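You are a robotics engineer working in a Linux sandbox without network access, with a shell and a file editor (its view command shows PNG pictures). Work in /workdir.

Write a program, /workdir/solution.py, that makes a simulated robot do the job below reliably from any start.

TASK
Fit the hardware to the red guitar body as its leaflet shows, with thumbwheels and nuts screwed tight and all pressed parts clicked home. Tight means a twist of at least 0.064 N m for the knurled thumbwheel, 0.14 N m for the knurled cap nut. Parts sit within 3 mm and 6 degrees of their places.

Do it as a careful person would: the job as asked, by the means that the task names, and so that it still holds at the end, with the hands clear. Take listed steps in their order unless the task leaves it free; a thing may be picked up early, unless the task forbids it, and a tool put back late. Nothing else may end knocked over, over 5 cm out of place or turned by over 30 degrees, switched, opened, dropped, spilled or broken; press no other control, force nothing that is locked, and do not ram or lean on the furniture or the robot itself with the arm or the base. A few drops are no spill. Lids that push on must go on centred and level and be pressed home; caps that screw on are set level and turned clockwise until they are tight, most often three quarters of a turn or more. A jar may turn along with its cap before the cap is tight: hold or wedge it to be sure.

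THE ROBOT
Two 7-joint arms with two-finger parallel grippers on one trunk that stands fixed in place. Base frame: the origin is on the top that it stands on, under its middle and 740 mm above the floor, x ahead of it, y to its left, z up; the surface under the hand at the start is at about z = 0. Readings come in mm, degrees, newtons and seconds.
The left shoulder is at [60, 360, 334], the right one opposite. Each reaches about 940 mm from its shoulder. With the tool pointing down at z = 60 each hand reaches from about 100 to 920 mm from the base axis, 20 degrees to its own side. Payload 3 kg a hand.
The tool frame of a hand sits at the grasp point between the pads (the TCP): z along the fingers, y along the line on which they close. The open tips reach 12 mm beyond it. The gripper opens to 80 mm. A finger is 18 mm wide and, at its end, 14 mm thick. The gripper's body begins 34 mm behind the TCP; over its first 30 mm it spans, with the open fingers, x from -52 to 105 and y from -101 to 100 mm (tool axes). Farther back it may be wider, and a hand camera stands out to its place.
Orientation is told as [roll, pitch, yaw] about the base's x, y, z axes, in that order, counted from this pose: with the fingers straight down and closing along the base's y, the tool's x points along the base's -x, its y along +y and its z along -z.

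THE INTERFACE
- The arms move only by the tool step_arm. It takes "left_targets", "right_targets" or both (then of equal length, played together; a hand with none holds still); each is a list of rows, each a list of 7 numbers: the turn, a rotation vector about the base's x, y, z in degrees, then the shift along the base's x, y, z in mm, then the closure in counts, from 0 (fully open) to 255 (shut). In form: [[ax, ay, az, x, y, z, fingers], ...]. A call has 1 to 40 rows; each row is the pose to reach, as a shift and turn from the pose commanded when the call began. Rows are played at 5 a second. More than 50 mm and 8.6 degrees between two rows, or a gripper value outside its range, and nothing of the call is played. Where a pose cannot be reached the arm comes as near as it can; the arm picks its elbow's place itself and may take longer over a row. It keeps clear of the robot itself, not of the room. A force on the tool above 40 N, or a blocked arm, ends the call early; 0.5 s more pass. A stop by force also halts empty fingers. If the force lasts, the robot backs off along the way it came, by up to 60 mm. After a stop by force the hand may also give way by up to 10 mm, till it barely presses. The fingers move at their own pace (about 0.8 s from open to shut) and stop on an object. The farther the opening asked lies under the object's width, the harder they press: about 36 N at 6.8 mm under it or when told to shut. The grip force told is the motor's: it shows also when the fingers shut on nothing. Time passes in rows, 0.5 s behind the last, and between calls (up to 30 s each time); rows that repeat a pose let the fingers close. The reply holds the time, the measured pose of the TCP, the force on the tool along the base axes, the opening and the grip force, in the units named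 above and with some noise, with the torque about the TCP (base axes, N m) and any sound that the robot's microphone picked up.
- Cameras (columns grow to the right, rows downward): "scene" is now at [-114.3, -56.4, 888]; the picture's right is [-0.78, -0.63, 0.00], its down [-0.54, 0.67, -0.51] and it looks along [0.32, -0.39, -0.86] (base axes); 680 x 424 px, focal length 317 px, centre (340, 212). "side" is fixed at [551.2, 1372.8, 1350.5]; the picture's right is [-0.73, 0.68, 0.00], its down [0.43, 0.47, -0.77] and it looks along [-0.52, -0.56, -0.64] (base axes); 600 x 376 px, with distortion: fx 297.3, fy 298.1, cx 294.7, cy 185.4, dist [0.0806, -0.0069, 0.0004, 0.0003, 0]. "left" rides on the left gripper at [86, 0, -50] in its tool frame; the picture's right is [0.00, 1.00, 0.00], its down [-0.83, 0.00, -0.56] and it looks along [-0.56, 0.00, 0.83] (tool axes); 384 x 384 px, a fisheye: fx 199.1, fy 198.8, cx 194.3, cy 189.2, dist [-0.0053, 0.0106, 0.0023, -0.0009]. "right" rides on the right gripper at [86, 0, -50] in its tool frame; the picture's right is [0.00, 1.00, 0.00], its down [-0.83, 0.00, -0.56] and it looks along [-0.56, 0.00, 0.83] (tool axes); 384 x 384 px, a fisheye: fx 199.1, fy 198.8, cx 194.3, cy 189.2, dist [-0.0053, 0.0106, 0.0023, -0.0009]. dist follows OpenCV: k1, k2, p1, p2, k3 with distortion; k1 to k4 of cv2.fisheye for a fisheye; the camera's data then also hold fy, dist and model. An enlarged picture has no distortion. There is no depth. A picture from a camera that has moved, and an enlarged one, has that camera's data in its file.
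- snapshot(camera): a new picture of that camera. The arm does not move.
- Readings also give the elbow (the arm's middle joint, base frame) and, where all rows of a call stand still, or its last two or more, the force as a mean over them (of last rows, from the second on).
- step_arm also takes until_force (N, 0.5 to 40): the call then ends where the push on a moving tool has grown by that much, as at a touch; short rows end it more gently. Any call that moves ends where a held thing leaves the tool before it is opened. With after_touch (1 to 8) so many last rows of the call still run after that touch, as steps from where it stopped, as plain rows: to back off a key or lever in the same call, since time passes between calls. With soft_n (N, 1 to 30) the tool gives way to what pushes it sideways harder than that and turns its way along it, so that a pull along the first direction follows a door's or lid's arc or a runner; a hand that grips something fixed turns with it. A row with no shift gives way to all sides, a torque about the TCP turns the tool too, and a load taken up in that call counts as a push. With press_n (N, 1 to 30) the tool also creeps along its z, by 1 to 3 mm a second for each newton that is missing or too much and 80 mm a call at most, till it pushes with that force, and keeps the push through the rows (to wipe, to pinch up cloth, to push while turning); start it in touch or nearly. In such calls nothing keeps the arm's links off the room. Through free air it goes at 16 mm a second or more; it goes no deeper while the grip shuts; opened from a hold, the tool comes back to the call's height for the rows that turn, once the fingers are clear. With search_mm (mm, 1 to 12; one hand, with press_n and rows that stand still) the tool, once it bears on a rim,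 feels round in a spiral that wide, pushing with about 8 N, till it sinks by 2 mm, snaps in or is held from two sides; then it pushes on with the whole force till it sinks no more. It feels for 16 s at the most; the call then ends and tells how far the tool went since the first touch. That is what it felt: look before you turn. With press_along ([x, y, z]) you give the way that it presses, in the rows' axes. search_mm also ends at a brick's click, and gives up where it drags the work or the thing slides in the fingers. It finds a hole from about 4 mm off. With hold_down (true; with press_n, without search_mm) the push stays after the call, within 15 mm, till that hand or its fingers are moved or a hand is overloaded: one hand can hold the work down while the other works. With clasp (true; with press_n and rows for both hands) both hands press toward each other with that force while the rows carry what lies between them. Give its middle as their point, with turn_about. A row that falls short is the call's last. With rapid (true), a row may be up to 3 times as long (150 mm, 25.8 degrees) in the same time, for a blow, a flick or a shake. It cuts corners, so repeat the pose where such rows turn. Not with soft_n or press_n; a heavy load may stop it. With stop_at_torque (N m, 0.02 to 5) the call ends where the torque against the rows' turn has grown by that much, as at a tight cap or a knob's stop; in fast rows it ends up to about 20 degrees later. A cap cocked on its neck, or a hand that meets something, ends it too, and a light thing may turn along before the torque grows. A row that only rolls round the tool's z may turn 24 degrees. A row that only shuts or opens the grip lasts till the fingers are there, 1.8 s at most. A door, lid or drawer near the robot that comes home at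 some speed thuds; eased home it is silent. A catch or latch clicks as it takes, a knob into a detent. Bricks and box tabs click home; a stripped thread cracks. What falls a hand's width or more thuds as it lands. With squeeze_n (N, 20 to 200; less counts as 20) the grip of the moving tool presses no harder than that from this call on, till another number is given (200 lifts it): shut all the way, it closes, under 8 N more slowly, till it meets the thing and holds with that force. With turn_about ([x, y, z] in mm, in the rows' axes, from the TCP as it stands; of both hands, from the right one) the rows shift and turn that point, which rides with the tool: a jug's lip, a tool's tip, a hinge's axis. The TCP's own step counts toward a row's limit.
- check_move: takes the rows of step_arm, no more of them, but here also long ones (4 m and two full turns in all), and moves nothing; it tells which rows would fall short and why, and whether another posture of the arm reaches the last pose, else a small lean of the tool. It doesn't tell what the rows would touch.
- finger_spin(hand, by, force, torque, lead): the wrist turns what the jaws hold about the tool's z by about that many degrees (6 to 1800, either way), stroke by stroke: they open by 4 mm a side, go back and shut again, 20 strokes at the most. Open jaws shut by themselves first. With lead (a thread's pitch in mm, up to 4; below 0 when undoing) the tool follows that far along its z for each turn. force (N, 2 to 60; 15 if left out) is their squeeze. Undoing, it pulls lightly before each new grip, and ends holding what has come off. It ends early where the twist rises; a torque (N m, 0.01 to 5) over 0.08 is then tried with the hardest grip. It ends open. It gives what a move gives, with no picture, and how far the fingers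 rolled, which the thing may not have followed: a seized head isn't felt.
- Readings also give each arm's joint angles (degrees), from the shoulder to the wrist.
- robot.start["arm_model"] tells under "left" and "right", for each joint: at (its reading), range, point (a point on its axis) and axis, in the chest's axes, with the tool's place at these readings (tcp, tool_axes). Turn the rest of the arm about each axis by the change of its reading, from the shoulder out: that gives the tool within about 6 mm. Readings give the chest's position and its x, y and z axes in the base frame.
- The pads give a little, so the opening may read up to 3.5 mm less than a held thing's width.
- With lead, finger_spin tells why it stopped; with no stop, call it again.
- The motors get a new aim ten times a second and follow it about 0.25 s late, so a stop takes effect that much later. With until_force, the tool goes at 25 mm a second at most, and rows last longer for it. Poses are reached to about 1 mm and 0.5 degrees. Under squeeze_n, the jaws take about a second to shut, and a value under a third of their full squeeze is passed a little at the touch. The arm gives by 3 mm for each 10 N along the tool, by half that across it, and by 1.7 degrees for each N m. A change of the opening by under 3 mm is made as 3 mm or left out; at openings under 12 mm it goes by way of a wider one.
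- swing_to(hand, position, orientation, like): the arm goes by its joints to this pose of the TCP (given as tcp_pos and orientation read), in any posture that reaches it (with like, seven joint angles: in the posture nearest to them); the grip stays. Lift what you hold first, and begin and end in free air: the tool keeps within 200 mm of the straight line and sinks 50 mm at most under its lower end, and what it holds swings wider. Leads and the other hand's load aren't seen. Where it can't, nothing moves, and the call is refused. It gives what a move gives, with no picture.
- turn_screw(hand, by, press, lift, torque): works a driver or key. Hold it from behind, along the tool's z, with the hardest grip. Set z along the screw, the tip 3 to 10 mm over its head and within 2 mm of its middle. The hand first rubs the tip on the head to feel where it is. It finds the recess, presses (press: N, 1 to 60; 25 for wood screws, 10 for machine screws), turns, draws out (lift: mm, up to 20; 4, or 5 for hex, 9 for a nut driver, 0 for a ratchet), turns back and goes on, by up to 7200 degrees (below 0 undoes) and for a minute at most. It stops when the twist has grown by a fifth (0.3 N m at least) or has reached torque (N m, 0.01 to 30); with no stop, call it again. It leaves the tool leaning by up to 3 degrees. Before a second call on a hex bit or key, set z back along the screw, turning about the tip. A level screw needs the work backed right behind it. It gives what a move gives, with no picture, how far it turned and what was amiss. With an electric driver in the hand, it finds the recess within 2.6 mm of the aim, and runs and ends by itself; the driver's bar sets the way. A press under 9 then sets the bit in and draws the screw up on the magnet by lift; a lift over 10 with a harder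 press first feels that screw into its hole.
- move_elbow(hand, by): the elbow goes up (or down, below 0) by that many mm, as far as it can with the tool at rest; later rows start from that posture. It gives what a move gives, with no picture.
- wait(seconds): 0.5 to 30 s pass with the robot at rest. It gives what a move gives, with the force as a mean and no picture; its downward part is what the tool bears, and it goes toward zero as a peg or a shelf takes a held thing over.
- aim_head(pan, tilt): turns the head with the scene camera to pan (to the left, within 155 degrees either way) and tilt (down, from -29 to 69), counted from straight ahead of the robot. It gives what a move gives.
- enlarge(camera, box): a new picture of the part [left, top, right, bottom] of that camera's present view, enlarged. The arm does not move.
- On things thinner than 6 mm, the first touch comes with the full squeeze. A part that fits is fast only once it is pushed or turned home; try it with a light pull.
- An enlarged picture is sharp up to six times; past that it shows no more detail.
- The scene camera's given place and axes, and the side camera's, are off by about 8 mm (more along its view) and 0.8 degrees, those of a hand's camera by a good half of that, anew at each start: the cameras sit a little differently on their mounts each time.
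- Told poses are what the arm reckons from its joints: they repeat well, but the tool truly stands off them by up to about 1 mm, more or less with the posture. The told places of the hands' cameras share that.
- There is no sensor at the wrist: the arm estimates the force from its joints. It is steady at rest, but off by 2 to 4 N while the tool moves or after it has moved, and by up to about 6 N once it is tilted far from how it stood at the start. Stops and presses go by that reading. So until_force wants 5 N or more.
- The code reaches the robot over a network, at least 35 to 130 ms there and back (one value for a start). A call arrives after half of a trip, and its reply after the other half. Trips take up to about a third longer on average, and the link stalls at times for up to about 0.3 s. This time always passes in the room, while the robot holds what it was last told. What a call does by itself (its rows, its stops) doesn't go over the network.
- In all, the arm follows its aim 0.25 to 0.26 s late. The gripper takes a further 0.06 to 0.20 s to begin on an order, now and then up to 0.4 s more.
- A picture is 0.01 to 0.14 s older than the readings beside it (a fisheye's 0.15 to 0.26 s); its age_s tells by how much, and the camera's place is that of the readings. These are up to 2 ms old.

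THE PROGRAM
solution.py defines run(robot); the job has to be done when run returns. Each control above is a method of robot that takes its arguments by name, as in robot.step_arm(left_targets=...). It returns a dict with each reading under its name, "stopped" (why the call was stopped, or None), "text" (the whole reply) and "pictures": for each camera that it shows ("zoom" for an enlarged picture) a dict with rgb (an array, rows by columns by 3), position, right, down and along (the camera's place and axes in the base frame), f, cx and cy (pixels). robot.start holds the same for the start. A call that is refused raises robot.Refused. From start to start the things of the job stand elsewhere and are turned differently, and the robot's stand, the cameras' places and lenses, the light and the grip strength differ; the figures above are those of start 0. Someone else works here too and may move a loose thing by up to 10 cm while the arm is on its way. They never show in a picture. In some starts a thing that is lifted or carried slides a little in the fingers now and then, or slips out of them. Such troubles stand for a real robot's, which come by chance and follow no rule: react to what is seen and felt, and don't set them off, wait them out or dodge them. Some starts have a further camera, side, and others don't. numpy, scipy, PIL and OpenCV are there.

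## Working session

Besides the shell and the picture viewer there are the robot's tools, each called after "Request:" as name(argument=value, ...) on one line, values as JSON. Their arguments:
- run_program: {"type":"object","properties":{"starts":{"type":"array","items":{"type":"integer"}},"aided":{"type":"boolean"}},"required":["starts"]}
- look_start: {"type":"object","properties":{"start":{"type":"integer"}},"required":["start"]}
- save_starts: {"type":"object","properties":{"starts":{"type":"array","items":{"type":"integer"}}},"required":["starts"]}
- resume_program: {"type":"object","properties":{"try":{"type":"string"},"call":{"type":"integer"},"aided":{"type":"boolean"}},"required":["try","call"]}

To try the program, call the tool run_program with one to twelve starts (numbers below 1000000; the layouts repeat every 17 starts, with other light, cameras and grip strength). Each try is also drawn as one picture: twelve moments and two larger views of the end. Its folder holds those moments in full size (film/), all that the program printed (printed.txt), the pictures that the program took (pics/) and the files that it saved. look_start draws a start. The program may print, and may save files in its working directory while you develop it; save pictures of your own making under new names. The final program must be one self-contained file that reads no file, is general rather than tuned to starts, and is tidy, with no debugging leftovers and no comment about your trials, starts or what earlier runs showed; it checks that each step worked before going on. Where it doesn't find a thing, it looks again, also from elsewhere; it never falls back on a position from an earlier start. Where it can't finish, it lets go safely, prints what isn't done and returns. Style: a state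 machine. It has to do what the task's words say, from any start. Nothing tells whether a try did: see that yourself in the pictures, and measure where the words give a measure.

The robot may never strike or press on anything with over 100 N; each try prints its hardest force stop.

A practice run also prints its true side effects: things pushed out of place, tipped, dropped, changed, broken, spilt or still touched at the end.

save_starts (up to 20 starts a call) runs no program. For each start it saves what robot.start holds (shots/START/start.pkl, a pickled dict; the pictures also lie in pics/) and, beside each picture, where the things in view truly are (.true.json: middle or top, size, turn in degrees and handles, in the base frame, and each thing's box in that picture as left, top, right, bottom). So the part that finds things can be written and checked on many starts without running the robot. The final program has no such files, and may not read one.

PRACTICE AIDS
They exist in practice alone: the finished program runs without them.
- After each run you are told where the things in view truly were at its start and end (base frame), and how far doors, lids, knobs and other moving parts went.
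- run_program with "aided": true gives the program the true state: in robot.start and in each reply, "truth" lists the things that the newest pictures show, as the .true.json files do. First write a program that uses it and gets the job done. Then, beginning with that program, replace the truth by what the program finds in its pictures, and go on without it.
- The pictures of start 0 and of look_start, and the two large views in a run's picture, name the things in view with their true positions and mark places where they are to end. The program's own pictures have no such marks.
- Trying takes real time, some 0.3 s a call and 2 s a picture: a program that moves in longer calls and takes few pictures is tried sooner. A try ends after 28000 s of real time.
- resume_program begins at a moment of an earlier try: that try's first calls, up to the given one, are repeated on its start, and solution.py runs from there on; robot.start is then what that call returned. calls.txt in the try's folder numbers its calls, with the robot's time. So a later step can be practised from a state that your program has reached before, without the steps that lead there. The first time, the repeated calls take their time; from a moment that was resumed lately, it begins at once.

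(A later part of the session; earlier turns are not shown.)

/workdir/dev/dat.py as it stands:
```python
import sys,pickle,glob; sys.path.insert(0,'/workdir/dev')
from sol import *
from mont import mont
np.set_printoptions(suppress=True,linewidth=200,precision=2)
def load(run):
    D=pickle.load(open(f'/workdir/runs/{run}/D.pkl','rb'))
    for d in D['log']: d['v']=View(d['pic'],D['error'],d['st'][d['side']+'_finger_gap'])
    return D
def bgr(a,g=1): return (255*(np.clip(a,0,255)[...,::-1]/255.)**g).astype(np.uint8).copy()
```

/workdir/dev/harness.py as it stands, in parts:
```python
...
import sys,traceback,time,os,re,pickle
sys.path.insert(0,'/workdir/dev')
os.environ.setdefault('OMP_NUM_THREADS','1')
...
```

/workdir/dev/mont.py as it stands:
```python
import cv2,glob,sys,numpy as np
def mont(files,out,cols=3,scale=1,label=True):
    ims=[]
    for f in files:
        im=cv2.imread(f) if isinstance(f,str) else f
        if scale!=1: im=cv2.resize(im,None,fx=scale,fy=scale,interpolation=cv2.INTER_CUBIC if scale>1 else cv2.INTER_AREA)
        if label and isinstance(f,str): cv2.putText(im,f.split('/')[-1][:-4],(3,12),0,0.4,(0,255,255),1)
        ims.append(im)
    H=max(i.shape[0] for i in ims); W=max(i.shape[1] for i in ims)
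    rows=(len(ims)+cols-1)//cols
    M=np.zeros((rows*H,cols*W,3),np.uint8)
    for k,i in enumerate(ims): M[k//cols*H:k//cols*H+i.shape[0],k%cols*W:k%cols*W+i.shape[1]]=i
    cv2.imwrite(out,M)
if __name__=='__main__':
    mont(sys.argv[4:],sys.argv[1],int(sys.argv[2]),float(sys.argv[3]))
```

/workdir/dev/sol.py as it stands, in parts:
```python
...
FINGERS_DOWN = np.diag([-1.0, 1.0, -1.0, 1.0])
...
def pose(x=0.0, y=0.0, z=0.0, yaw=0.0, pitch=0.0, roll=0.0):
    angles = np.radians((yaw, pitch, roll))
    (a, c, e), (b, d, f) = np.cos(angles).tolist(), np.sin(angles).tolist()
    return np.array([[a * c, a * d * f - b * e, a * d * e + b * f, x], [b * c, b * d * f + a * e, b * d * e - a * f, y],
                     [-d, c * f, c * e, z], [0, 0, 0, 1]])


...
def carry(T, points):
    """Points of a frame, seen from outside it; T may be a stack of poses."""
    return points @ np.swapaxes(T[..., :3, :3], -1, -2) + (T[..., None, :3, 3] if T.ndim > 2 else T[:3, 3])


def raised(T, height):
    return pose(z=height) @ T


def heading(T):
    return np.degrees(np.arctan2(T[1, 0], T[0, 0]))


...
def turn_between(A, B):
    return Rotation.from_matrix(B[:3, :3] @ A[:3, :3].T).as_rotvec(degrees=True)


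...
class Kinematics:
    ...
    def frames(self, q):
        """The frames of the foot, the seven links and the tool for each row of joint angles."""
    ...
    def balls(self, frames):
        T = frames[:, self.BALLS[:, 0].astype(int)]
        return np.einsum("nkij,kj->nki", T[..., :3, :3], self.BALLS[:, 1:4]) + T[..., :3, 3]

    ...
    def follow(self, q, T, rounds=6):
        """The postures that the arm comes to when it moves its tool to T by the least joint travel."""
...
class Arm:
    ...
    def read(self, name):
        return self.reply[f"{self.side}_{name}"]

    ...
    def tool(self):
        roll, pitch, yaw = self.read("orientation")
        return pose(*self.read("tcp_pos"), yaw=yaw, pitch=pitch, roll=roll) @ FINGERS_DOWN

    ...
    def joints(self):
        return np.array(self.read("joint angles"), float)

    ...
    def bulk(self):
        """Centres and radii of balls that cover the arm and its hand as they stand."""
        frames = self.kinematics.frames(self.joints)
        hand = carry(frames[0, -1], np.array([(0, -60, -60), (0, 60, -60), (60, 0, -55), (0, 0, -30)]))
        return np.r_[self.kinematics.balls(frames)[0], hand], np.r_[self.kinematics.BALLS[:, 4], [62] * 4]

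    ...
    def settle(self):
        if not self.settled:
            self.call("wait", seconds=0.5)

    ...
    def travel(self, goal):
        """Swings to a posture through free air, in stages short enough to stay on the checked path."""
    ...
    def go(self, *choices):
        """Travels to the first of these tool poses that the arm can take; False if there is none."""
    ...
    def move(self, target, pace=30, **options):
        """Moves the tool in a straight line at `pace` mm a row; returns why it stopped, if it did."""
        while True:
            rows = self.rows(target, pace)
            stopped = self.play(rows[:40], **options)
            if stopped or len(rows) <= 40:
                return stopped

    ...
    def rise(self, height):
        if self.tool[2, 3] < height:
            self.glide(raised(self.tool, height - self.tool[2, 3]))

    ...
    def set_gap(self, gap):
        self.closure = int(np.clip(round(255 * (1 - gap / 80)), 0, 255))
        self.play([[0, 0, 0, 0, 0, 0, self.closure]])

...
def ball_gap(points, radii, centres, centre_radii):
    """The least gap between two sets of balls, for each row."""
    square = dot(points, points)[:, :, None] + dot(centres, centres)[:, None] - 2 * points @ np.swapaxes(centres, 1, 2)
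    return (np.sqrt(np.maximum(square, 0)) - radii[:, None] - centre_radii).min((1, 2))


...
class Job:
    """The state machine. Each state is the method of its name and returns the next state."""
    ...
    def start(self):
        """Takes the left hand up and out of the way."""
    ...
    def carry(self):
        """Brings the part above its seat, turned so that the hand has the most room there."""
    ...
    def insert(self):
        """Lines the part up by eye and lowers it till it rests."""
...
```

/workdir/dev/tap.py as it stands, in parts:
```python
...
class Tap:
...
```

```bash
cd /workdir && cat > solution.py <<'E'
import sys; sys.path.insert(0,'/workdir/dev')
from harness import *
def run(robot):
    tap=Tap(robot,False); job=Job(tap); R,L=job.arms; job.room.guitar=pose(380,-497,50)
    job.start(); D=[]
    R.travel(np.array([0,-45,0,95,0,90,0],float))
    T0=pose(340,-374,140,yaw=0)@FINGERS_DOWN
    print(L.go(T0),L.joints)
    robot.snapshot(camera='scene')
    for yaw,pitch,roll,y in ((0,0,0,-374),(0,0,0,-450),(0,0,0,-300),(0,20,0,-374),(45,0,0,-374),(-45,0,0,-374),(90,0,0,-374),(-90,0,0,-374),(0,0,-20,-374),(-90,20,0,-374)):
            def target(x): return pose(x,y,15)@pose(pitch=pitch,roll=roll)@pose(yaw=yaw)@FINGERS_DOWN
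            lo,hi=110,330; first=None
            for it in range(6):
                x=(lo+hi)/2; T=target(x); A=raised(target(340),125); B=target(340)
                rows=[np.r_[turn_between(L.tool,X),X[:3,3]-L.tool[:3,3],0].tolist() for X in (A,B,T)]
                txt=robot.check_move(left_targets=rows)['text']
                bad='short' in txt and 'none' not in txt.lower()
                if it==0 and yaw==pitch==roll==0 and y==-374: print(txt)
                if bad: lo=x; first=txt
                else: hi=x
            q=L.joints[None]
            for X in (A,B,target(hi)): q,ok=L.kinematics.follow(q,X,20)
            fr=L.kinematics.frames(q); balls=L.kinematics.balls(fr); o,orad=R.bulk()
            g1=ball_gap(balls,L.kinematics.BALLS[:,4],o[None],orad)[0]; hand=carry(fr[:,-1],L.skin); g2=ball_gap(hand,np.zeros(len(L.skin)),o[None],orad)[0]
            print(yaw,pitch,roll,y,'x=%.0f links %.0f hand %.0f'%(hi,g1,g2),q.round(),(first or '')[:200].replace('\n',' / '))
E
```

```text
(no output)
```

Request:
run_program(starts=[0])

```text
start 0: the program ran to its end; ended at 32 s after 73 calls; force stops 0; side effects: none; picture: runs/025_start0/film.png
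truly, at the start (base frame, mm): gold pickup middle [143.0, -46.0, 10.0], turned 72.0 degrees; black pickup middle [213.0, -177.0, 10.0], turned 136.0 degrees; preamp battery middle [189.0, -374.0, 9.0], turned 98.0 degrees; guitar bridge middle [194.0, -528.0, 8.0], turned 47.0 degrees; gold tailpiece middle [151.0, -675.0, 7.0], turned 139.0 degrees; cream pickup ring middle [408.0, -82.0, 18.0], turned -81.0 degrees; cream pickup ring middle [421.0, -164.0, 18.0], turned -81.0 degrees; white pickguard middle [509.0, -106.0, 16.0], turned -81.0 degrees; four-pot control panel middle [287.0, -892.0, 15.0], turned 169.0 degrees; black control knob middle [226.0, -633.0, 9.0], turned -38.0 degrees; black control knob middle [291.0, -691.0, 9.0], turned 130.0 degrees; black control knob middle [517.0, -830.0, 9.0], turned -83.0 degrees; toggle switch middle [410.0, -766.0, 19.0], turned -3.0 degrees; orange switch cap middle [466.0, -819.0, 31.0], turned -91.0 degrees; gold output jack middle [233.0, -723.0, 13.0], turned 173.0 degrees; knurled thumbwheel middle [295.0, -751.0, 4.0], turned 135.0 degrees
truly, at the end (base frame, mm): gold pickup middle [143.0, -46.0, 10.0], turned 72.0 degrees; black pickup middle [213.0, -177.0, 10.0], turned 136.0 degrees; preamp battery middle [189.0, -374.0, 9.0], turned 98.0 degrees; guitar bridge middle [194.0, -528.0, 8.0], turned 47.0 degrees; gold tailpiece middle [151.0, -675.0, 7.0], turned 139.0 degrees; cream pickup ring middle [408.0, -82.0, 18.0], turned -81.0 degrees; cream pickup ring middle [421.0, -164.0, 18.0], turned -81.0 degrees; white pickguard middle [509.0, -106.0, 16.0], turned -81.0 degrees; four-pot control panel middle [287.0, -892.0, 15.0], turned 169.0 degrees; black control knob middle [625.0, -858.0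, 9.0], turned 149.0 degrees; black control knob middle [291.0, -691.0, 9.0], turned 130.0 degrees; black control knob middle [517.0, -830.0, 9.0], turned -83.0 degrees; toggle switch middle [410.0, -766.0, 19.0], turned -3.0 degrees; orange switch cap middle [466.0, -819.0, 31.0], turned -91.0 degrees; knurled cap nut middle [422.0, -278.0, 8.0], turned -79.0 degrees; knurled thumbwheel middle [592.0, -740.0, 4.0], turned -166.0 degrees
 0.0 degrees; no clear posture reaches the last pose from here; it does with the tool turned by [-11.0
0 0 0 -450 x=330 links 120 hand 70 [[71. 81.  3. 31. -3. 68. 72.]] left hand would fall short: row 1, 2, 3 (row 1: the arm is stretched; short by 52.0 mm and 0.0 degrees; no clear posture reaches the last pose from here)
0 0 0 -300 x=261 links 95 hand 23 [[ 57.  53.  18.  90. -22.  41.  86.]] left hand would fall short: row 3 (row 3: the arm would meet the robot's body; short by 4.0 mm and 0.0 degrees; no clear posture reaches the last pose from here; it does with the tool turned by [-15.0
0 20 0 -374 x=330 links 187 hand 106 [[60. 83. 19. 31. -1. 76. 64.]] left hand would fall short: row 1, 2, 3 (row 1: the arm is stretched; short by 1.0 mm and 3.0 degrees; no clear posture reaches the last pose from here; it does with the tool turned by [-28.0, 0.0, 10
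45 0 0 -374 x=261 links 87 hand 38 [[ 67.  65.  12.  64. -14.  52. 126.]] left hand would fall short: row 3 (row 3: the arm would meet the other arm; short by 6.0 mm and 0.0 degrees; no clear posture reaches the last pose from here; it does with the tool turned by [-15.0, 0
-45 0 0 -374 x=234 links 60 hand 19 [[ 61.  66.  24.  66. -28.  53.  44.]] left hand would fall short: row 3 (row 3: the arm would meet the robot's body; short by 5.0 mm and 0.0 degrees; no clear posture reaches the last pose from here; it does with the tool turned by [-11.0
90 0 0 -374 x=330 links 140 hand 83 [[ 67.  71.   6.  51.  -6.  58. 162.]] left hand would fall short: row 1, 2, 3 (row 1: joint 7 at its end (1 is at the shoulder); short by 0.0 mm and 21.0 degrees; another posture of the arm reaches the last pose)
-90 0 0 -374 x=261 links 87 hand 14 [[ 57.  69.  29.  62. -34.  56.  -2.]] left hand would fall short: row 3 (row 3: the arm would meet the robot's body; short by 6.0 mm and 0.0 degrees; no clear posture reaches the last pose from here; it does with the tool turned by [-11.0
0 0 -20 -374 x=272 links 98 hand 23 [[ 58.  60.  18.  83. -21.  20.  83.]] left hand would fall short: row 3 (row 3: the arm would meet the robot's body; short by 3.0 mm and 0.0 degrees; no clear posture reaches the last pose from here; it does with the tool turned by [-11.0
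-90 20 0 -374 x=330 links 192 hand 103 [[ 58.  82.  22.  32.  -5.  75. -25.]] left hand would fall short: row 1, 2, 3 (row 1: the arm is stretched; short by 2.0 mm and 6.0 degrees; no clear posture reaches the last pose from here; it does with the tool turned by [-20.0, -21.0,
```

```bash
cd /workdir && python3 - <<'E'
s=open('solution.py').read()
s=s.replace("T0=pose(340,-374,140,yaw=0)","T0=pose(300,-374,140,yaw=180)")
s=s.replace("((0,0,0,-374),(0,0,0,-450),(0,0,0,-300),(0,20,0,-374),(45,0,0,-374),(-45,0,0,-374),(90,0,0,-374),(-90,0,0,-374),(0,0,-20,-374),(-90,20,0,-374))","((180,0,0,-374),(180,0,0,-430),(180,0,0,-300),(180,10,0,-374),(180,20,0,-374),(180,20,-15,-374),(180,0,-20,-374),(160,0,0,-374),(200,0,0,-374),(225,0,0,-374),(135,0,0,-374))")
s=s.replace("lo,hi=110,330","lo,hi=120,280").replace("target(340)","target(280)").replace("[:200]","[:420]")
open('solution.py','w').write(s)
E
```

```text
(no output)
```

Request:
run_program(starts=[0])

```text
start 0: the program ran to its end; ended at 32 s after 79 calls; force stops 0; side effects: none; picture: runs/026_start0/film.png
truly, at the start (base frame, mm): gold pickup middle [143.0, -46.0, 10.0], turned 72.0 degrees; black pickup middle [213.0, -177.0, 10.0], turned 136.0 degrees; preamp battery middle [189.0, -374.0, 9.0], turned 98.0 degrees; guitar bridge middle [194.0, -528.0, 8.0], turned 47.0 degrees; gold tailpiece middle [151.0, -675.0, 7.0], turned 139.0 degrees; cream pickup ring middle [408.0, -82.0, 18.0], turned -81.0 degrees; cream pickup ring middle [421.0, -164.0, 18.0], turned -81.0 degrees; white pickguard middle [509.0, -106.0, 16.0], turned -81.0 degrees; four-pot control panel middle [287.0, -892.0, 15.0], turned 169.0 degrees; black control knob middle [226.0, -633.0, 9.0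], turned -38.0 degrees; black control knob middle [291.0, -691.0, 9.0], turned 130.0 degrees; black control knob middle [517.0, -830.0, 9.0], turned -83.0 degrees; toggle switch middle [410.0, -766.0, 19.0], turned -3.0 degrees; orange switch cap middle [466.0, -819.0, 31.0], turned -91.0 degrees; gold output jack middle [233.0, -723.0, 13.0], turned 173.0 degrees; knurled thumbwheel middle [295.0, -751.0, 4.0], turned 135.0 degrees
truly, at the end (base frame, mm): gold pickup middle [143.0, -46.0, 10.0], turned 72.0 degrees; black pickup middle [213.0, -177.0, 10.0], turned 136.0 degrees; preamp battery middle [189.0, -374.0, 9.0], turned 98.0 degrees; guitar bridge middle [194.0, -528.0, 8.0], turned 47.0 degrees; gold tailpiece middle [151.0, -675.0, 7.0], turned 139.0 degrees; cream pickup ring middle [408.0, -82.0, 18.0], turned -81.0 degrees; cream pickup ring middle [421.0, -164.0, 18.0], turned -81.0 degrees; white pickguard middle [509.0, -106.0, 16.0], turned -81.0 degrees; four-pot control panel middle [287.0, -892.0, 15.0], turned 169.0 degrees; black control knob middle [625.0, -858.0, 9.0], turned 149.0 degrees; black control knob middle [291.0, -691.0, 9.0], turned 130.0 degrees; black control knob middle [517.0, -830.0, 9.0], turned -83.0 degrees; toggle switch middle [410.0, -766.0, 19.0], turned -3.0 degrees; orange switch cap middle [466.0, -819.0, 31.0], turned -91.0 degrees; knurled cap nut middle [422.0, -278.0, 8.0], turned -79.0 degrees; knurled thumbwheel middle [592.0, -740.0, 4.0], turned -166.0 degrees
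.  55. -96.]] left hand would fall short: row 3 (row 3: the arm would meet the robot's body; short by 4.0 mm and 0.0 degrees; no clear posture reaches the last pose from here; it does with the tool turned by [-10.0, 11.0, 2.0] degrees about the base axes)
180 20 0 -374 x=192 links 63 hand 18 [[  56.   71.   33.   63.  -15.   58. -101.]] left hand would fall short: row 3 (row 3: the arm would meet the robot's body; short by 6.0 mm and 0.0 degrees; no clear posture reaches the last pose from here; it does with the tool turned by [-10.0, 11.0, 4.0] degrees about the base axes)
180 20 -15 -374 x=195 links 64 hand 18 [[  49.   66.   36.   81.  -14.   33. -102.]] left hand would fall short: row 3 (row 3: the arm would meet the robot's body; short by 5.0 mm and 0.0 degrees; no clear posture reaches the last pose from here; it does with the tool turned by [-11.0, 10.0, 1.0] degrees about the base axes)
180 0 -20 -374 x=212 links 40 hand 16 [[ 58.  59.  21.  87. -32.  19. -84.]] left hand would fall short: row 3 (row 3: the arm would meet the robot's body; short by 4.0 mm and 0.0 degrees; no clear posture reaches the last pose from here; it does with the tool turned by [-11.0, 10.0, -4.0] degrees about the base axes)
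160 0 0 -374 x=215 links 42 hand 16 [[  60.   66.   27.   68.  -31.   53. -108.]] left hand would fall short: row 3 (row 3: the arm would meet the other arm; short by 10.0 mm and 0.0 degrees; no clear posture reaches the last pose from here; it does with the tool turned by [-14.0, 5.0, 0.0] degrees about the base axes)
200 0 0 -374 x=215 links 42 hand 17 [[ 63.  65.  22.  68. -25.  52. -71.]] left hand would fall short: row 3 (row 3: the arm would meet the other arm; short by 18.0 mm and 0.0 degrees; no clear posture reaches the last pose from here; it does with the tool turned by [-14.0, 6.0, 0.0] degrees about the base axes)
225 0 0 -374 x=235 links 61 hand 14 [[ 65.  65.  18.  66. -21.  52. -49.]] left hand would fall short: row 3 (row 3: the arm would meet the other arm; short by 4.0 mm and 0.0 degrees; no clear posture reaches the last pose from here; it does with the tool turned by [-15.0, 0.0, 0.0] degrees about the base axes)
135 0 0 -374 x=222 links 49 hand 20 [[  58.   67.   30.   67.  -35.   55. -132.]] left hand would fall short: row 3 (row 3: the arm would meet the robot's body; short by 4.0 mm and 0.0 degrees; no clear posture reaches the last pose from here; it does with the tool turned by [-11.0, 11.0, 0.0] degrees about the base axes)
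```

```bash
cd /workdir
cat > dev/t15.py <<'E'
import sys; sys.path.insert(0,'/workdir/dev')
from dat import *
for n in range(17):
    room=pickle.load(open('dev/rooms/%d.pkl'%n,'rb')); out=[]
    for p in room.parts:
        for nm,f in (('R',(60,-360)),('L',(60,360))):
            r=np.linalg.norm(p.pose[:2,3]-f)
            if r<(200 if nm=='R' else 200): out.append('%s%s(%d,%d)r%d yaw%d'%(nm,p.kind.name.split()[-1],*p.pose[:2,3],r,heading(p.pose)))
        r=np.linalg.norm(p.pose[:2,3]-(-15,0))
        if r<170: out.append('M%s(%d,%d)r%d'%(p.kind.name.split()[-1],*p.pose[:2,3],r))
    print(n,'G%d'%room.guitar[1,3],'; '.join(out))
E
python3 dev/t15.py
```

```text
0 G-496 Mpickup(142,-46)r163; Rbattery(187,-374)r128 yaw96
1 G-497 Rthumbwheel(-28,-293)r110 yaw0
2 G-146 Rswitch(115,-247)r125 yaw0; Mbattery(131,51)r155; Rknob(222,-302)r172 yaw0; Rbridge(116,-473)r126 yaw59
3 G-398 Rbattery(182,-397)r128 yaw-82
4 G-446 Rpickup(147,-232)r154 yaw83; Rswitch(108,-517)r164 yaw0; Rpickup(42,-221)r139 yaw55
5 G-296 Rthumbwheel(210,-315)r156 yaw0; Rbridge(213,-432)r169 yaw89
6 G-296 Mpickup(106,-113)r166; Rpickup(159,-238)r156 yaw100
7 G-396 Rpickup(165,-207)r185 yaw40; Rbridge(197,-421)r150 yaw67
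8 G-296 Rtailpiece(194,-226)r189 yaw146; Rknob(142,-457)r127 yaw0
9 G-397 Rthumbwheel(230,-309)r178 yaw0; Mpickup(97,-105)r154
10 G-296 Rtailpiece(209,-244)r189 yaw141; Mpickup(152,21)r168; Lpickup(110,190)r176 yaw176; Rbridge(188,-395)r133 yaw116
11 G-95 Rthumbwheel(205,-252)r181 yaw0; Rtailpiece(99,-186)r177 yaw135; Lpickup(156,251)r145 yaw17
12 G-95 Rswitch(206,-336)r148 yaw0; Lbattery(63,231)r128 yaw-46; Rbridge(145,-236)r150 yaw37
13 G-497 Rthumbwheel(210,-453)r177 yaw0
14 G-397 Rpickup(165,-236)r162 yaw42; Rbridge(157,-463)r141 yaw67
15 G-396 Rpickup(163,-194)r195 yaw136; Rbattery(192,-323)r137 yaw125
16 G-496 Rpickup(208,-409)r156 yaw79; Rbattery(230,-262)r196 yaw39; Mpickup(125,-88)r166
```

```bash
cd /workdir && cat > solution.py <<'E'
import sys; sys.path.insert(0,'/workdir/dev')
from harness import *
def run(robot):
    tap=Tap(robot,False); job=Job(tap); R,L=job.arms; job.room.guitar=pose(380,-97 if N==12 else -147,50)
    job.start(); D=[]; sys.stdout=open('log.txt','w',buffering=1)
    def target(r,phi,z,pitch,yaw): return pose(60,-360,yaw=phi)@pose(r,0,z,pitch=pitch)@pose(yaw=yaw)@FINGERS_DOWN
    def probe(A,phi,yaw,pitches,zs,real=()):
        if not A.go(*[target(r,phi,z,pitches[0],yaw) for r,z in((260,150),(230,150),(300,190))]): print('no hover',A.side,phi,yaw); return
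        for pitch in pitches:
          for z in zs:
            r0=175 if yaw==180 else 215; rs=r0-np.arange(38)*2.5
            P=[target(r0+40,phi,z+30,pitch,yaw)]+[target(r,phi,z,pitch,yaw) for r in rs]
            rows=[np.r_[turn_between(A.tool,X),X[:3,3]-A.tool[:3,3],A.closure].tolist() for X in P]
            txt=robot.check_move(**{A.side+'_targets':rows})['text']; m=re.search(r'\(row (\d+): ([^;]*); short by ([\d.]+)',txt)
            k=int(m.group(1)) if m else 0
            if k<3: print(A.side,phi,yaw,pitch,z,'--',k,m and m.group(2)); continue
            q=A.joints[None]
            for X in P[:k]: q,ok=A.kinematics.follow(q,X,10)
            D.append((A.side,phi,yaw,pitch,z,P[k-1],q[0],m.group(2),float(m.group(3))))
            print(A.side,phi,yaw,pitch,z,'r=%.1f'%rs[k-2],m.group(2),m.group(3),q[0].round())
            if (pitch,z) in real:
                H=A.tool; A.move(P[0]); A.move(P[1]); A.move(P[min(k+4,38)],pace=3,until_force=10); A.settle(); print('   real r=%.1f z=%.1f'%(np.linalg.norm(A.tool[:2,3]-(60,-360)),A.tool[2,3]),A.joints.round()); A.move(P[0]); A.move(H)
    if N==12:
        R.travel(np.array([0,-45,0,95,0,90,0],float)); job.arm=L
        for phi in (0,30,60): probe(L,phi,180,(12,0,25,40),(15,28,55),[(12,55),(25,55)] if phi==0 else [])
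        probe(L,30,0,(40,25,55),(15,28))
        L.set_gap(0); probe(L,30,180,(12,25,40),(15,28))
    else:
        for phi in (0,-30,-60,30,60,90):
            probe(R,phi,180,(45,38,30,55),(15,28))
            probe(R,phi,0,(45,38,55),(20,))
    pickle.dump(D,open('K.pkl','wb'))
E
```

```text
(no output)
```

Request:
run_program(starts=[12,2])

```text
start 12: the program ran to its end; ended at 71 s after 83 calls; force stops 0; side effects: none; picture: runs/027_start12/film.png
truly, at the start (base frame, mm): gold pickup middle [177.0, 110.0, 10.0], turned 75.0 degrees; black pickup middle [174.0, -62.0, 10.0], turned 64.0 degrees; preamp battery middle [66.0, 230.0, 9.0], turned -46.0 degrees; guitar bridge middle [146.0, -237.0, 8.0], turned -53.0 degrees; gold tailpiece middle [566.0, -405.0, 7.0], turned -77.0 degrees; cream pickup ring middle [362.0, 333.0, 18.0], turned -105.0 degrees; cream pickup ring middle [340.0, 252.0, 18.0], turned -105.0 degrees; white pickguard middle [444.0, 269.0, 16.0], turned -105.0 degrees; four-pot control panel middle [337.0, -489.0, 15.0], turned 0.0 degrees; black control knob middle [517.0, 62.0, 9.0], turned -172.0 degrees; black control knob middle [328.0, -282.0, 9.0], turned 144.0 degrees; black control knob middle [582.0, -324.0, 9.0], turned -53.0 degrees; black control knob middle [547.0, -472.0, 9.0], turned 43.0 degrees; toggle switch middle [207.0, -337.0, 19.0], turned 114.0 degrees; orange switch cap middle [422.0, -422.0, 31.0], turned -93.0 degrees; gold output jack middle [493.0, -317.0, 13.0], turned -120.0 degrees
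truly, at the end (base frame, mm): gold pickup middle [177.0, 110.0, 10.0], turned 75.0 degrees; black pickup middle [174.0, -62.0, 10.0], turned 64.0 degrees; preamp battery middle [66.0, 230.0, 9.0], turned -46.0 degrees; guitar bridge middle [146.0, -237.0, 8.0], turned -53.0 degrees; gold tailpiece middle [566.0, -405.0, 7.0], turned -77.0 degrees; cream pickup ring middle [362.0, 333.0, 18.0], turned -105.0 degrees; cream pickup ring middle [340.0, 252.0, 18.0], turned -105.0 degrees; white pickguard middle [444.0, 269.0, 16.0], turned -105.0 degrees; four-pot control panel middle [337.0, -489.0, 15.0], turned 0.0 degrees; black control knob middle [517.0, 62.0, 9.0], turned -172.0 degrees; black control knob middle [582.0, -324.0, 9.0], turned -53.0 degrees; black control knob middle [547.0, -472.0, 9.0], turned 43.0 degrees; toggle switch middle [207.0, -337.0, 19.0], turned 114.0 degrees; orange switch cap middle [422.0, -422.0, 31.0], turned -93.0 degrees; gold output jack middle [493.0, -317.0, 13.0], turned -120.0 degrees; knurled thumbwheel middle [287.0, -405.0, 4.0], turned 16.0 degrees

start 2: the program ran to its end; ended at 57 s after 56 calls; force stops 0; side effects: none; picture: runs/027_start2/film.png
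truly, at the start (base frame, mm): gold pickup middle [203.0, 67.0, 10.0], turned 9.0 degrees; black pickup middle [144.0, -94.0, 10.0], turned 173.0 degrees; preamp battery middle [132.0, 50.0, 9.0], turned -137.0 degrees; guitar bridge middle [115.0, -474.0, 8.0], turned 150.0 degrees; gold tailpiece middle [304.0, -390.0, 7.0], turned 97.0 degrees; cream pickup ring middle [387.0, 212.0, 18.0], turned -88.0 degrees; cream pickup ring middle [389.0, 128.0, 18.0], turned -88.0 degrees; white pickguard middle [484.0, 175.0, 16.0], turned -88.0 degrees; four-pot control panel middle [321.0, -540.0, 15.0], turned -178.0 degrees; black control knob middle [221.0, -304.0, 9.0], turned 152.0 degrees; black control knob middle [565.0, -516.0, 9.0], turned -4.0 degrees; black control knob middle [505.0, -306.0, 9.0], turned 44.0 degrees; black control knob middle [556.0, -463.0, 9.0], turned 38.0 degrees; toggle switch middle [115.0, -248.0, 19.0], turned -108.0 degrees; orange switch cap middle [492.0, -489.0, 31.0], turned -77.0 degrees; gold output jack middle [256.0, -444.0, 13.0], turned -15.0 degrees
truly, at the end (base frame, mm): gold pickup middle [203.0, 67.0, 10.0], turned 9.0 degrees; black pickup middle [144.0, -94.0, 10.0], turned 173.0 degrees; preamp battery middle [132.0, 50.0, 9.0], turned -137.0 degrees; guitar bridge middle [115.0, -474.0, 8.0], turned 150.0 degrees; gold tailpiece middle [304.0, -390.0, 7.0], turned 97.0 degrees; cream pickup ring middle [387.0, 212.0, 18.0], turned -88.0 degrees; cream pickup ring middle [389.0, 128.0, 18.0], turned -88.0 degrees; white pickguard middle [484.0, 175.0, 16.0], turned -88.0 degrees; four-pot control panel middle [321.0, -540.0, 15.0], turned -178.0 degrees; black control knob middle [221.0, -304.0, 9.0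], turned 152.0 degrees; black control knob middle [565.0, -516.0, 9.0], turned -4.0 degrees; black control knob middle [556.0, -463.0, 9.0], turned 38.0 degrees; toggle switch middle [115.0, -248.0, 19.0], turned -108.0 degrees; orange switch cap middle [492.0, -489.0, 31.0], turned -77.0 degrees; gold output jack middle [256.0, -444.0, 13.0], turned -15.0 degrees; knurled thumbwheel middle [399.0, -418.0, 4.0], turned 13.0 degrees
```

```bash
cd /workdir && cat runs/027_start12/log.txt runs/027_start2/log.txt | sed "s/the arm would meet //; s/\. / /g; s/  */ /g"
```

```text
left 0 180 12 15 r=140.0 the robot's body 3.0 [ 67 61 13 72 0 51 -106.]
left 0 180 12 28 r=140.0 the robot's body 3.0 [ 67 60 13 73 0 52 -106.]
left 0 180 12 55 r=137.5 the robot's body 5.0 [ 67 56 14 74 0 53 -105.]
 real r=142.9 z=54.5 [ 42 72 54 71 -45 63 -86.]
left 0 180 0 15 r=147.5 the robot's body 5.0 [ 47 72 47 72 -54 59 -78.]
left 0 180 0 28 r=147.5 the robot's body 5.0 [ 47 70 47 73 -54 59 -78.]
left 0 180 0 55 r=147.5 the robot's body 5.0 [ 46 68 49 74 -53 61 -78.]
left 0 180 25 15 r=125.0 the robot's body 4.0 [ 42 81 57 66 -39 63 -93.]
left 0 180 25 28 r=125.0 the robot's body 4.0 [ 41 80 57 67 -38 64 -93.]
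left 0 180 25 55 r=125.0 the robot's body 4.0 [ 40 77 59 69 -37 65 -92.]
 real r=129.8 z=55.8 [ 40 78 59 68 -38 66 -92.]
left 0 180 40 15 -- 1 the arm is stretched
left 0 180 40 28 r=107.5 the robot's body 5.0 [ 45 79 49 62 -13 66 -106.]
left 0 180 40 55 r=107.5 the robot's body 5.0 [ 39 83 63 63 -28 70 -98.]
left 30 180 12 15 r=142.5 the robot's body 4.0 [ 56 49 23 101 -10 30 -70.]
left 30 180 12 28 r=142.5 the robot's body 4.0 [ 56 48 23 102 -10 31 -70.]
left 30 180 12 55 r=142.5 the robot's body 4.0 [ 55 44 24 103 -9 33 -70.]
left 30 180 0 15 r=152.5 the robot's body 4.0 [ 63 48 16 99 -20 36 -59.]
left 30 180 0 28 r=152.5 the robot's body 4.0 [ 63 46 16 100 -20 37 -59.]
left 30 180 0 55 r=152.5 the robot's body 4.0 [ 62 43 18 101 -19 39 -60.]
left 30 180 25 15 r=127.5 the robot's body 5.0 [ 48 53 31 102 2 26 -84.]
left 30 180 25 28 r=127.5 the robot's body 5.0 [ 48 51 31 103 2 27 -84.]
left 30 180 25 55 r=127.5 the robot's body 5.0 [ 47 48 32 105 3 28 -84.]
left 30 180 40 15 r=112.5 the robot's body 3.0 [ 39 60 41 102 14 25 -100.]
left 30 180 40 28 r=112.5 the robot's body 3.0 [ 39 58 41 103 14 25 -100.]
left 30 180 40 55 r=112.5 the robot's body 3.0 [ 38 54 42 104 16 27 -99.]
left 60 180 12 15 r=142.5 the robot's body 4.0 [ 60 41 20 119 -19 14 -28.]
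left 60 180 12 28 r=142.5 the robot's body 4.0 [ 59 40 21 120 -19 15 -28.]
left 60 180 12 55 r=142.5 the robot's body 4.0 [ 57 36 24 121 -18 17 -28.]
left 60 180 0 15 r=152.5 the robot's body 5.0 [ 62 41 19 114 -27 29 -20.]
left 60 180 0 28 r=152.5 the robot's body 5.0 [ 61 39 21 115 -26 30 -20.]
left 60 180 0 55 r=152.5 the other arm 5.0 [ 59 36 23 116 -25 33 -20.]
left 60 180 25 15 r=130.0 the robot's body 3.0 [ 53 45 27 122 -3 -1 -46.]
left 60 180 25 28 r=130.0 the robot's body 3.0 [ 53 43 28 123 -2 0 -47.]
left 60 180 25 55 r=130.0 the robot's body 3.0 [ 52 39 30 125 1 2 -48.]
left 60 180 40 15 r=112.5 the robot's body 4.0 [ 38 58 44 123 6 -13 -69.]
left 60 180 40 28 r=112.5 the robot's body 4.0 [ 37 56 45 124 9 -13 -70.]
left 60 180 40 55 r=112.5 the robot's body 4.0 [ 36 52 48 125 14 -11 -72.]
left 30 0 40 15 r=142.5 the robot's body 4.0 [ 31 63 46 104 0 25 86.]
left 30 0 40 28 r=142.5 the robot's body 4.0 [ 30 62 47 104 1 26 87.]
left 30 0 25 15 r=170.0 the robot's body 5.0 [ 39 54 36 105 -8 27 99.]
left 30 0 25 28 r=170.0 the robot's body 5.0 [ 38 53 37 105 -8 27 99.]
left 30 0 55 15 -- 0 None
left 30 0 55 28 -- 0 None
left 30 180 12 15 r=142.5 the robot's body 3.0 [ 56 49 23 101 -10 30 -70.]
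left 30 180 12 28 r=142.5 the robot's body 3.0 [ 55 48 23 102 -10 31 -70.]
left 30 180 25 15 r=127.5 the robot's body 5.0 [ 48 53 31 102 1 26 -84.]
left 30 180 25 28 r=127.5 the robot's body 5.0 [ 48 51 31 103 2 27 -84.]
left 30 180 40 15 r=110.0 the robot's body 5.0 [ 39 60 41 102 13 25 -100.]
left 30 180 40 28 r=110.0 the robot's body 5.0 [ 39 58 41 103 14 25 -100.]
right 0 180 45 15 r=102.5 the robot's body 4.0 [ 60 25 -41 171 40 44 -207.]
right 0 180 45 28 r=102.5 the robot's body 4.0 [ 64 21 -47 173 35 45 -204.]
right 0 180 38 15 r=110.0 the robot's body 5.0 [ 60 20 -41 174 41 36 -207.]
right 0 180 38 28 r=115.0 joint 4, 7 at its end (1 is at the shoulder) 3.0 [ 64 16 -49 176 33 37 -201.]
right 0 180 30 15 r=140.0 joint 4, 7 at its end (1 is at the shoulder) 4.0 [ 58 17 -40 175 42 28 -207.]
right 0 180 30 28 r=147.5 joint 4, 7 at its end (1 is at the shoulder) 4.0 [ 64 12 -51 176 31 30 -200.]
right 0 180 55 15 r=90.0 the robot's body 4.0 [ 59 33 -40 166 39 55 -209.]
right 0 180 55 28 r=100.0 the robot's body 3.0 [ 61 30 -44 166 34 57 -206.]
right 0 0 45 20 r=130.0 the robot's body 5.0 [ 64 27 -47 167 38 49 -27.]
right 0 0 38 20 r=142.5 the robot's body 4.0 [ 64 22 -48 170 38 41 -26.]
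right 0 0 55 20 -- 0 None
no hover right -30 180
no hover right -30 0
no hover right -60 180
no hover right -60 0
right 30 180 45 15 r=105.0 the robot's body 5.0 [ 85 23 -38 171 36 43 -205.]
right 30 180 45 28 r=105.0 the robot's body 5.0 [ 88 19 -44 173 30 44 -201.]
right 30 180 38 15 r=112.5 the robot's body 5.0 [ 84 19 -37 175 37 35 -204.]
right 30 180 38 28 r=115.0 joint 4, 7 at its end (1 is at the shoulder) 4.0 [ 88 14 -45 176 28 36 -198.]
right 30 180 30 15 r=142.5 joint 4, 7 at its end (1 is at the shoulder) 4.0 [ 83 15 -37 175 38 27 -204.]
right 30 180 30 28 r=150.0 joint 4, 7 at its end (1 is at the shoulder) 4.0 [ 88 11 -47 176 26 29 -197.]
right 30 180 55 15 r=92.5 the robot's body 5.0 [ 84 31 -37 166 35 54 -206.]
right 30 180 55 28 r=102.5 the robot's body 3.0 [ 86 27 -41 166 31 56 -203.]
right 30 0 45 20 r=132.5 the robot's body 5.0 [ 81 22 -39 168 28 45 -20.]
right 30 0 38 20 r=145.0 the robot's body 5.0 [ 81 17 -39 171 28 38 -19.]
right 30 0 55 20 -- 0 None
right 60 180 45 15 r=105.0 the robot's body 5.0 [ -1 26 42 170 -41 45 -152.]
right 60 180 45 28 r=105.0 the robot's body 5.0 [ -5 22 48 172 -35 46 -156.]
right 60 180 38 15 r=117.5 the robot's body 5.0 [ -1 21 42 173 -41 37 -153.]
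right 60 180 38 28 r=115.0 joint 4, 7 at its end (1 is at the shoulder) 5.0 [ -6 16 50 176 -34 38 -158.]
right 60 180 30 15 r=142.5 joint 4, 7 at its end (1 is at the shoulder) 4.0 [ 1 17 41 175 -43 29 -152.]
right 60 180 30 28 r=150.0 joint 4, 7 at its end (1 is at the shoulder) 4.0 [ -6 13 52 176 -32 31 -159.]
right 60 180 55 15 r=92.5 the robot's body 5.0 [ -0 33 40 165 -39 56 -151.]
right 60 180 55 28 r=100.0 the robot's body 4.0 [ -2 30 45 166 -35 58 -153.]
right 60 0 45 20 r=132.5 the robot's body 5.0 [ -3 27 47 167 -37 49 27.]
right 60 0 38 20 r=145.0 the robot's body 5.0 [ -4 22 48 170 -38 41 26.]
right 60 0 55 20 -- 0 None
no hover right 90 180
no hover right 90 0
```

```bash
cd /workdir
cat > solution.py <<'E'
import sys; sys.path.insert(0,'/workdir/dev')
from harness import *
def run(robot):
    tap=Tap(robot,False); job=Job(tap); R,L=job.arms; job.room.guitar=G=pose(380,-97,50)
    job.start(); R.set_gap(0)
    def touch(name,y,yaw,pitch,roll=0):
        T=pose(375,y,60,yaw=90)@pose(pitch=pitch)@pose(yaw=yaw)@FINGERS_DOWN
        if not R.go(raised(T,100)): print('no',name); return
        R.move(T); s=R.move(raised(T,-42),pace=1.5,until_force=7); R.settle()
        print(name,pitch,'z0=%.1f'%R.tool[2,3],'F',R.read('ft_force'),'M',R.read('wrist_torque'),(s or '')[:50]); R.rise(160)
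    for p in (10,14,20,30): touch('camera',-325,180,p)
    for p in (20,30,40): touch('block',-310,0,p)
    for p in (8,16): touch('end',-335,90,p)
    L.go(pose(420,60,300,yaw=90,pitch=0)@FINGERS_DOWN)
E
```

```text
(no output)
```

Request:
run_program(starts=[12])

```text
start 12: the program ran to its end; ended at 127 s after 64 calls; force stops 0; side effects: none; picture: runs/028_start12/film.png
truly, at the start (base frame, mm): gold pickup middle [177.0, 110.0, 10.0], turned 75.0 degrees; black pickup middle [174.0, -62.0, 10.0], turned 64.0 degrees; preamp battery middle [66.0, 230.0, 9.0], turned -46.0 degrees; guitar bridge middle [146.0, -237.0, 8.0], turned -53.0 degrees; gold tailpiece middle [566.0, -405.0, 7.0], turned -77.0 degrees; cream pickup ring middle [362.0, 333.0, 18.0], turned -105.0 degrees; cream pickup ring middle [340.0, 252.0, 18.0], turned -105.0 degrees; white pickguard middle [444.0, 269.0, 16.0], turned -105.0 degrees; four-pot control panel middle [337.0, -489.0, 15.0], turned 0.0 degrees; black control knob middle [517.0, 62.0, 9.0], turned -172.0 degrees; black control knob middle [328.0, -282.0, 9.0], turned 144.0 degrees; black control knob middle [582.0, -324.0, 9.0], turned -53.0 degrees; black control knob middle [547.0, -472.0, 9.0], turned 43.0 degrees; toggle switch middle [207.0, -337.0, 19.0], turned 114.0 degrees; orange switch cap middle [422.0, -422.0, 31.0], turned -93.0 degrees; gold output jack middle [493.0, -317.0, 13.0], turned -120.0 degrees
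truly, at the end (base frame, mm): gold pickup middle [177.0, 110.0, 10.0], turned 75.0 degrees; black pickup middle [174.0, -62.0, 10.0], turned 64.0 degrees; preamp battery middle [66.0, 230.0, 9.0], turned -46.0 degrees; guitar bridge middle [146.0, -237.0, 8.0], turned -53.0 degrees; gold tailpiece middle [566.0, -405.0, 7.0], turned -77.0 degrees; cream pickup ring middle [362.0, 333.0, 18.0], turned -105.0 degrees; cream pickup ring middle [340.0, 252.0, 18.0], turned -105.0 degrees; white pickguard middle [444.0, 269.0, 16.0], turned -105.0 degrees; four-pot control panel middle [337.0, -489.0, 15.0], turned 0.0 degrees; black control knob middle [517.0, 62.0, 9.0], turned -172.0 degrees; black control knob middle [328.0, -282.0, 9.0], turned 144.0 degrees; black control knob middle [582.0, -324.0, 9.0], turned -53.0 degrees; black control knob middle [547.0, -472.0, 9.0], turned 43.0 degrees; toggle switch middle [207.0, -337.0, 19.0], turned 114.0 degrees; orange switch cap middle [422.0, -422.0, 31.0], turned -93.0 degrees; gold output jack middle [493.0, -317.0, 13.0], turned -120.0 degrees
camera 10 z0=18.2 F [0.1, 1.5, 1.8] M [-0.15, 0.02, 0.02] 
camera 14 z0=25.4 F [1.5, 0.0, 0.5] M [-0.01, 0.15, -0.01] stopped in row 25 (right hand): the force on the t
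camera 20 z0=37.0 F [1.7, 1.6, 0.0] M [-0.16, 0.22, -0.11] stopped in row 18 (right hand): the force on the t
camera 30 z0=54.8 F [1.4, 1.0, 1.3] M [-0.03, 0.16, -0.02] stopped in row 6 (right hand): the force on the to
block 20 z0=25.4 F [0.4, 1.3, 2.6] M [-0.14, 0.18, -0.08] stopped in row 25 (right hand): the force on the t
block 30 z0=37.4 F [2.2, -0.1, 0.1] M [-0.07, 0.31, -0.14] stopped in row 17 (right hand): the force on the t
block 40 z0=49.0 F [2.7, 1.9, 1.3] M [-0.15, 0.25, -0.34] stopped in row 10 (right hand): the force on the t
end 8 z0=28.7 F [1.3, 1.4, 1.5] M [0.02, 0.2, 0.11] stopped in row 24 (right hand): the force on the t
end 16 z0=42.0 F [2.2, 1.1, 0.7] M [0.01, 0.22, -0.11] stopped in row 15 (right hand): the force on the t
```

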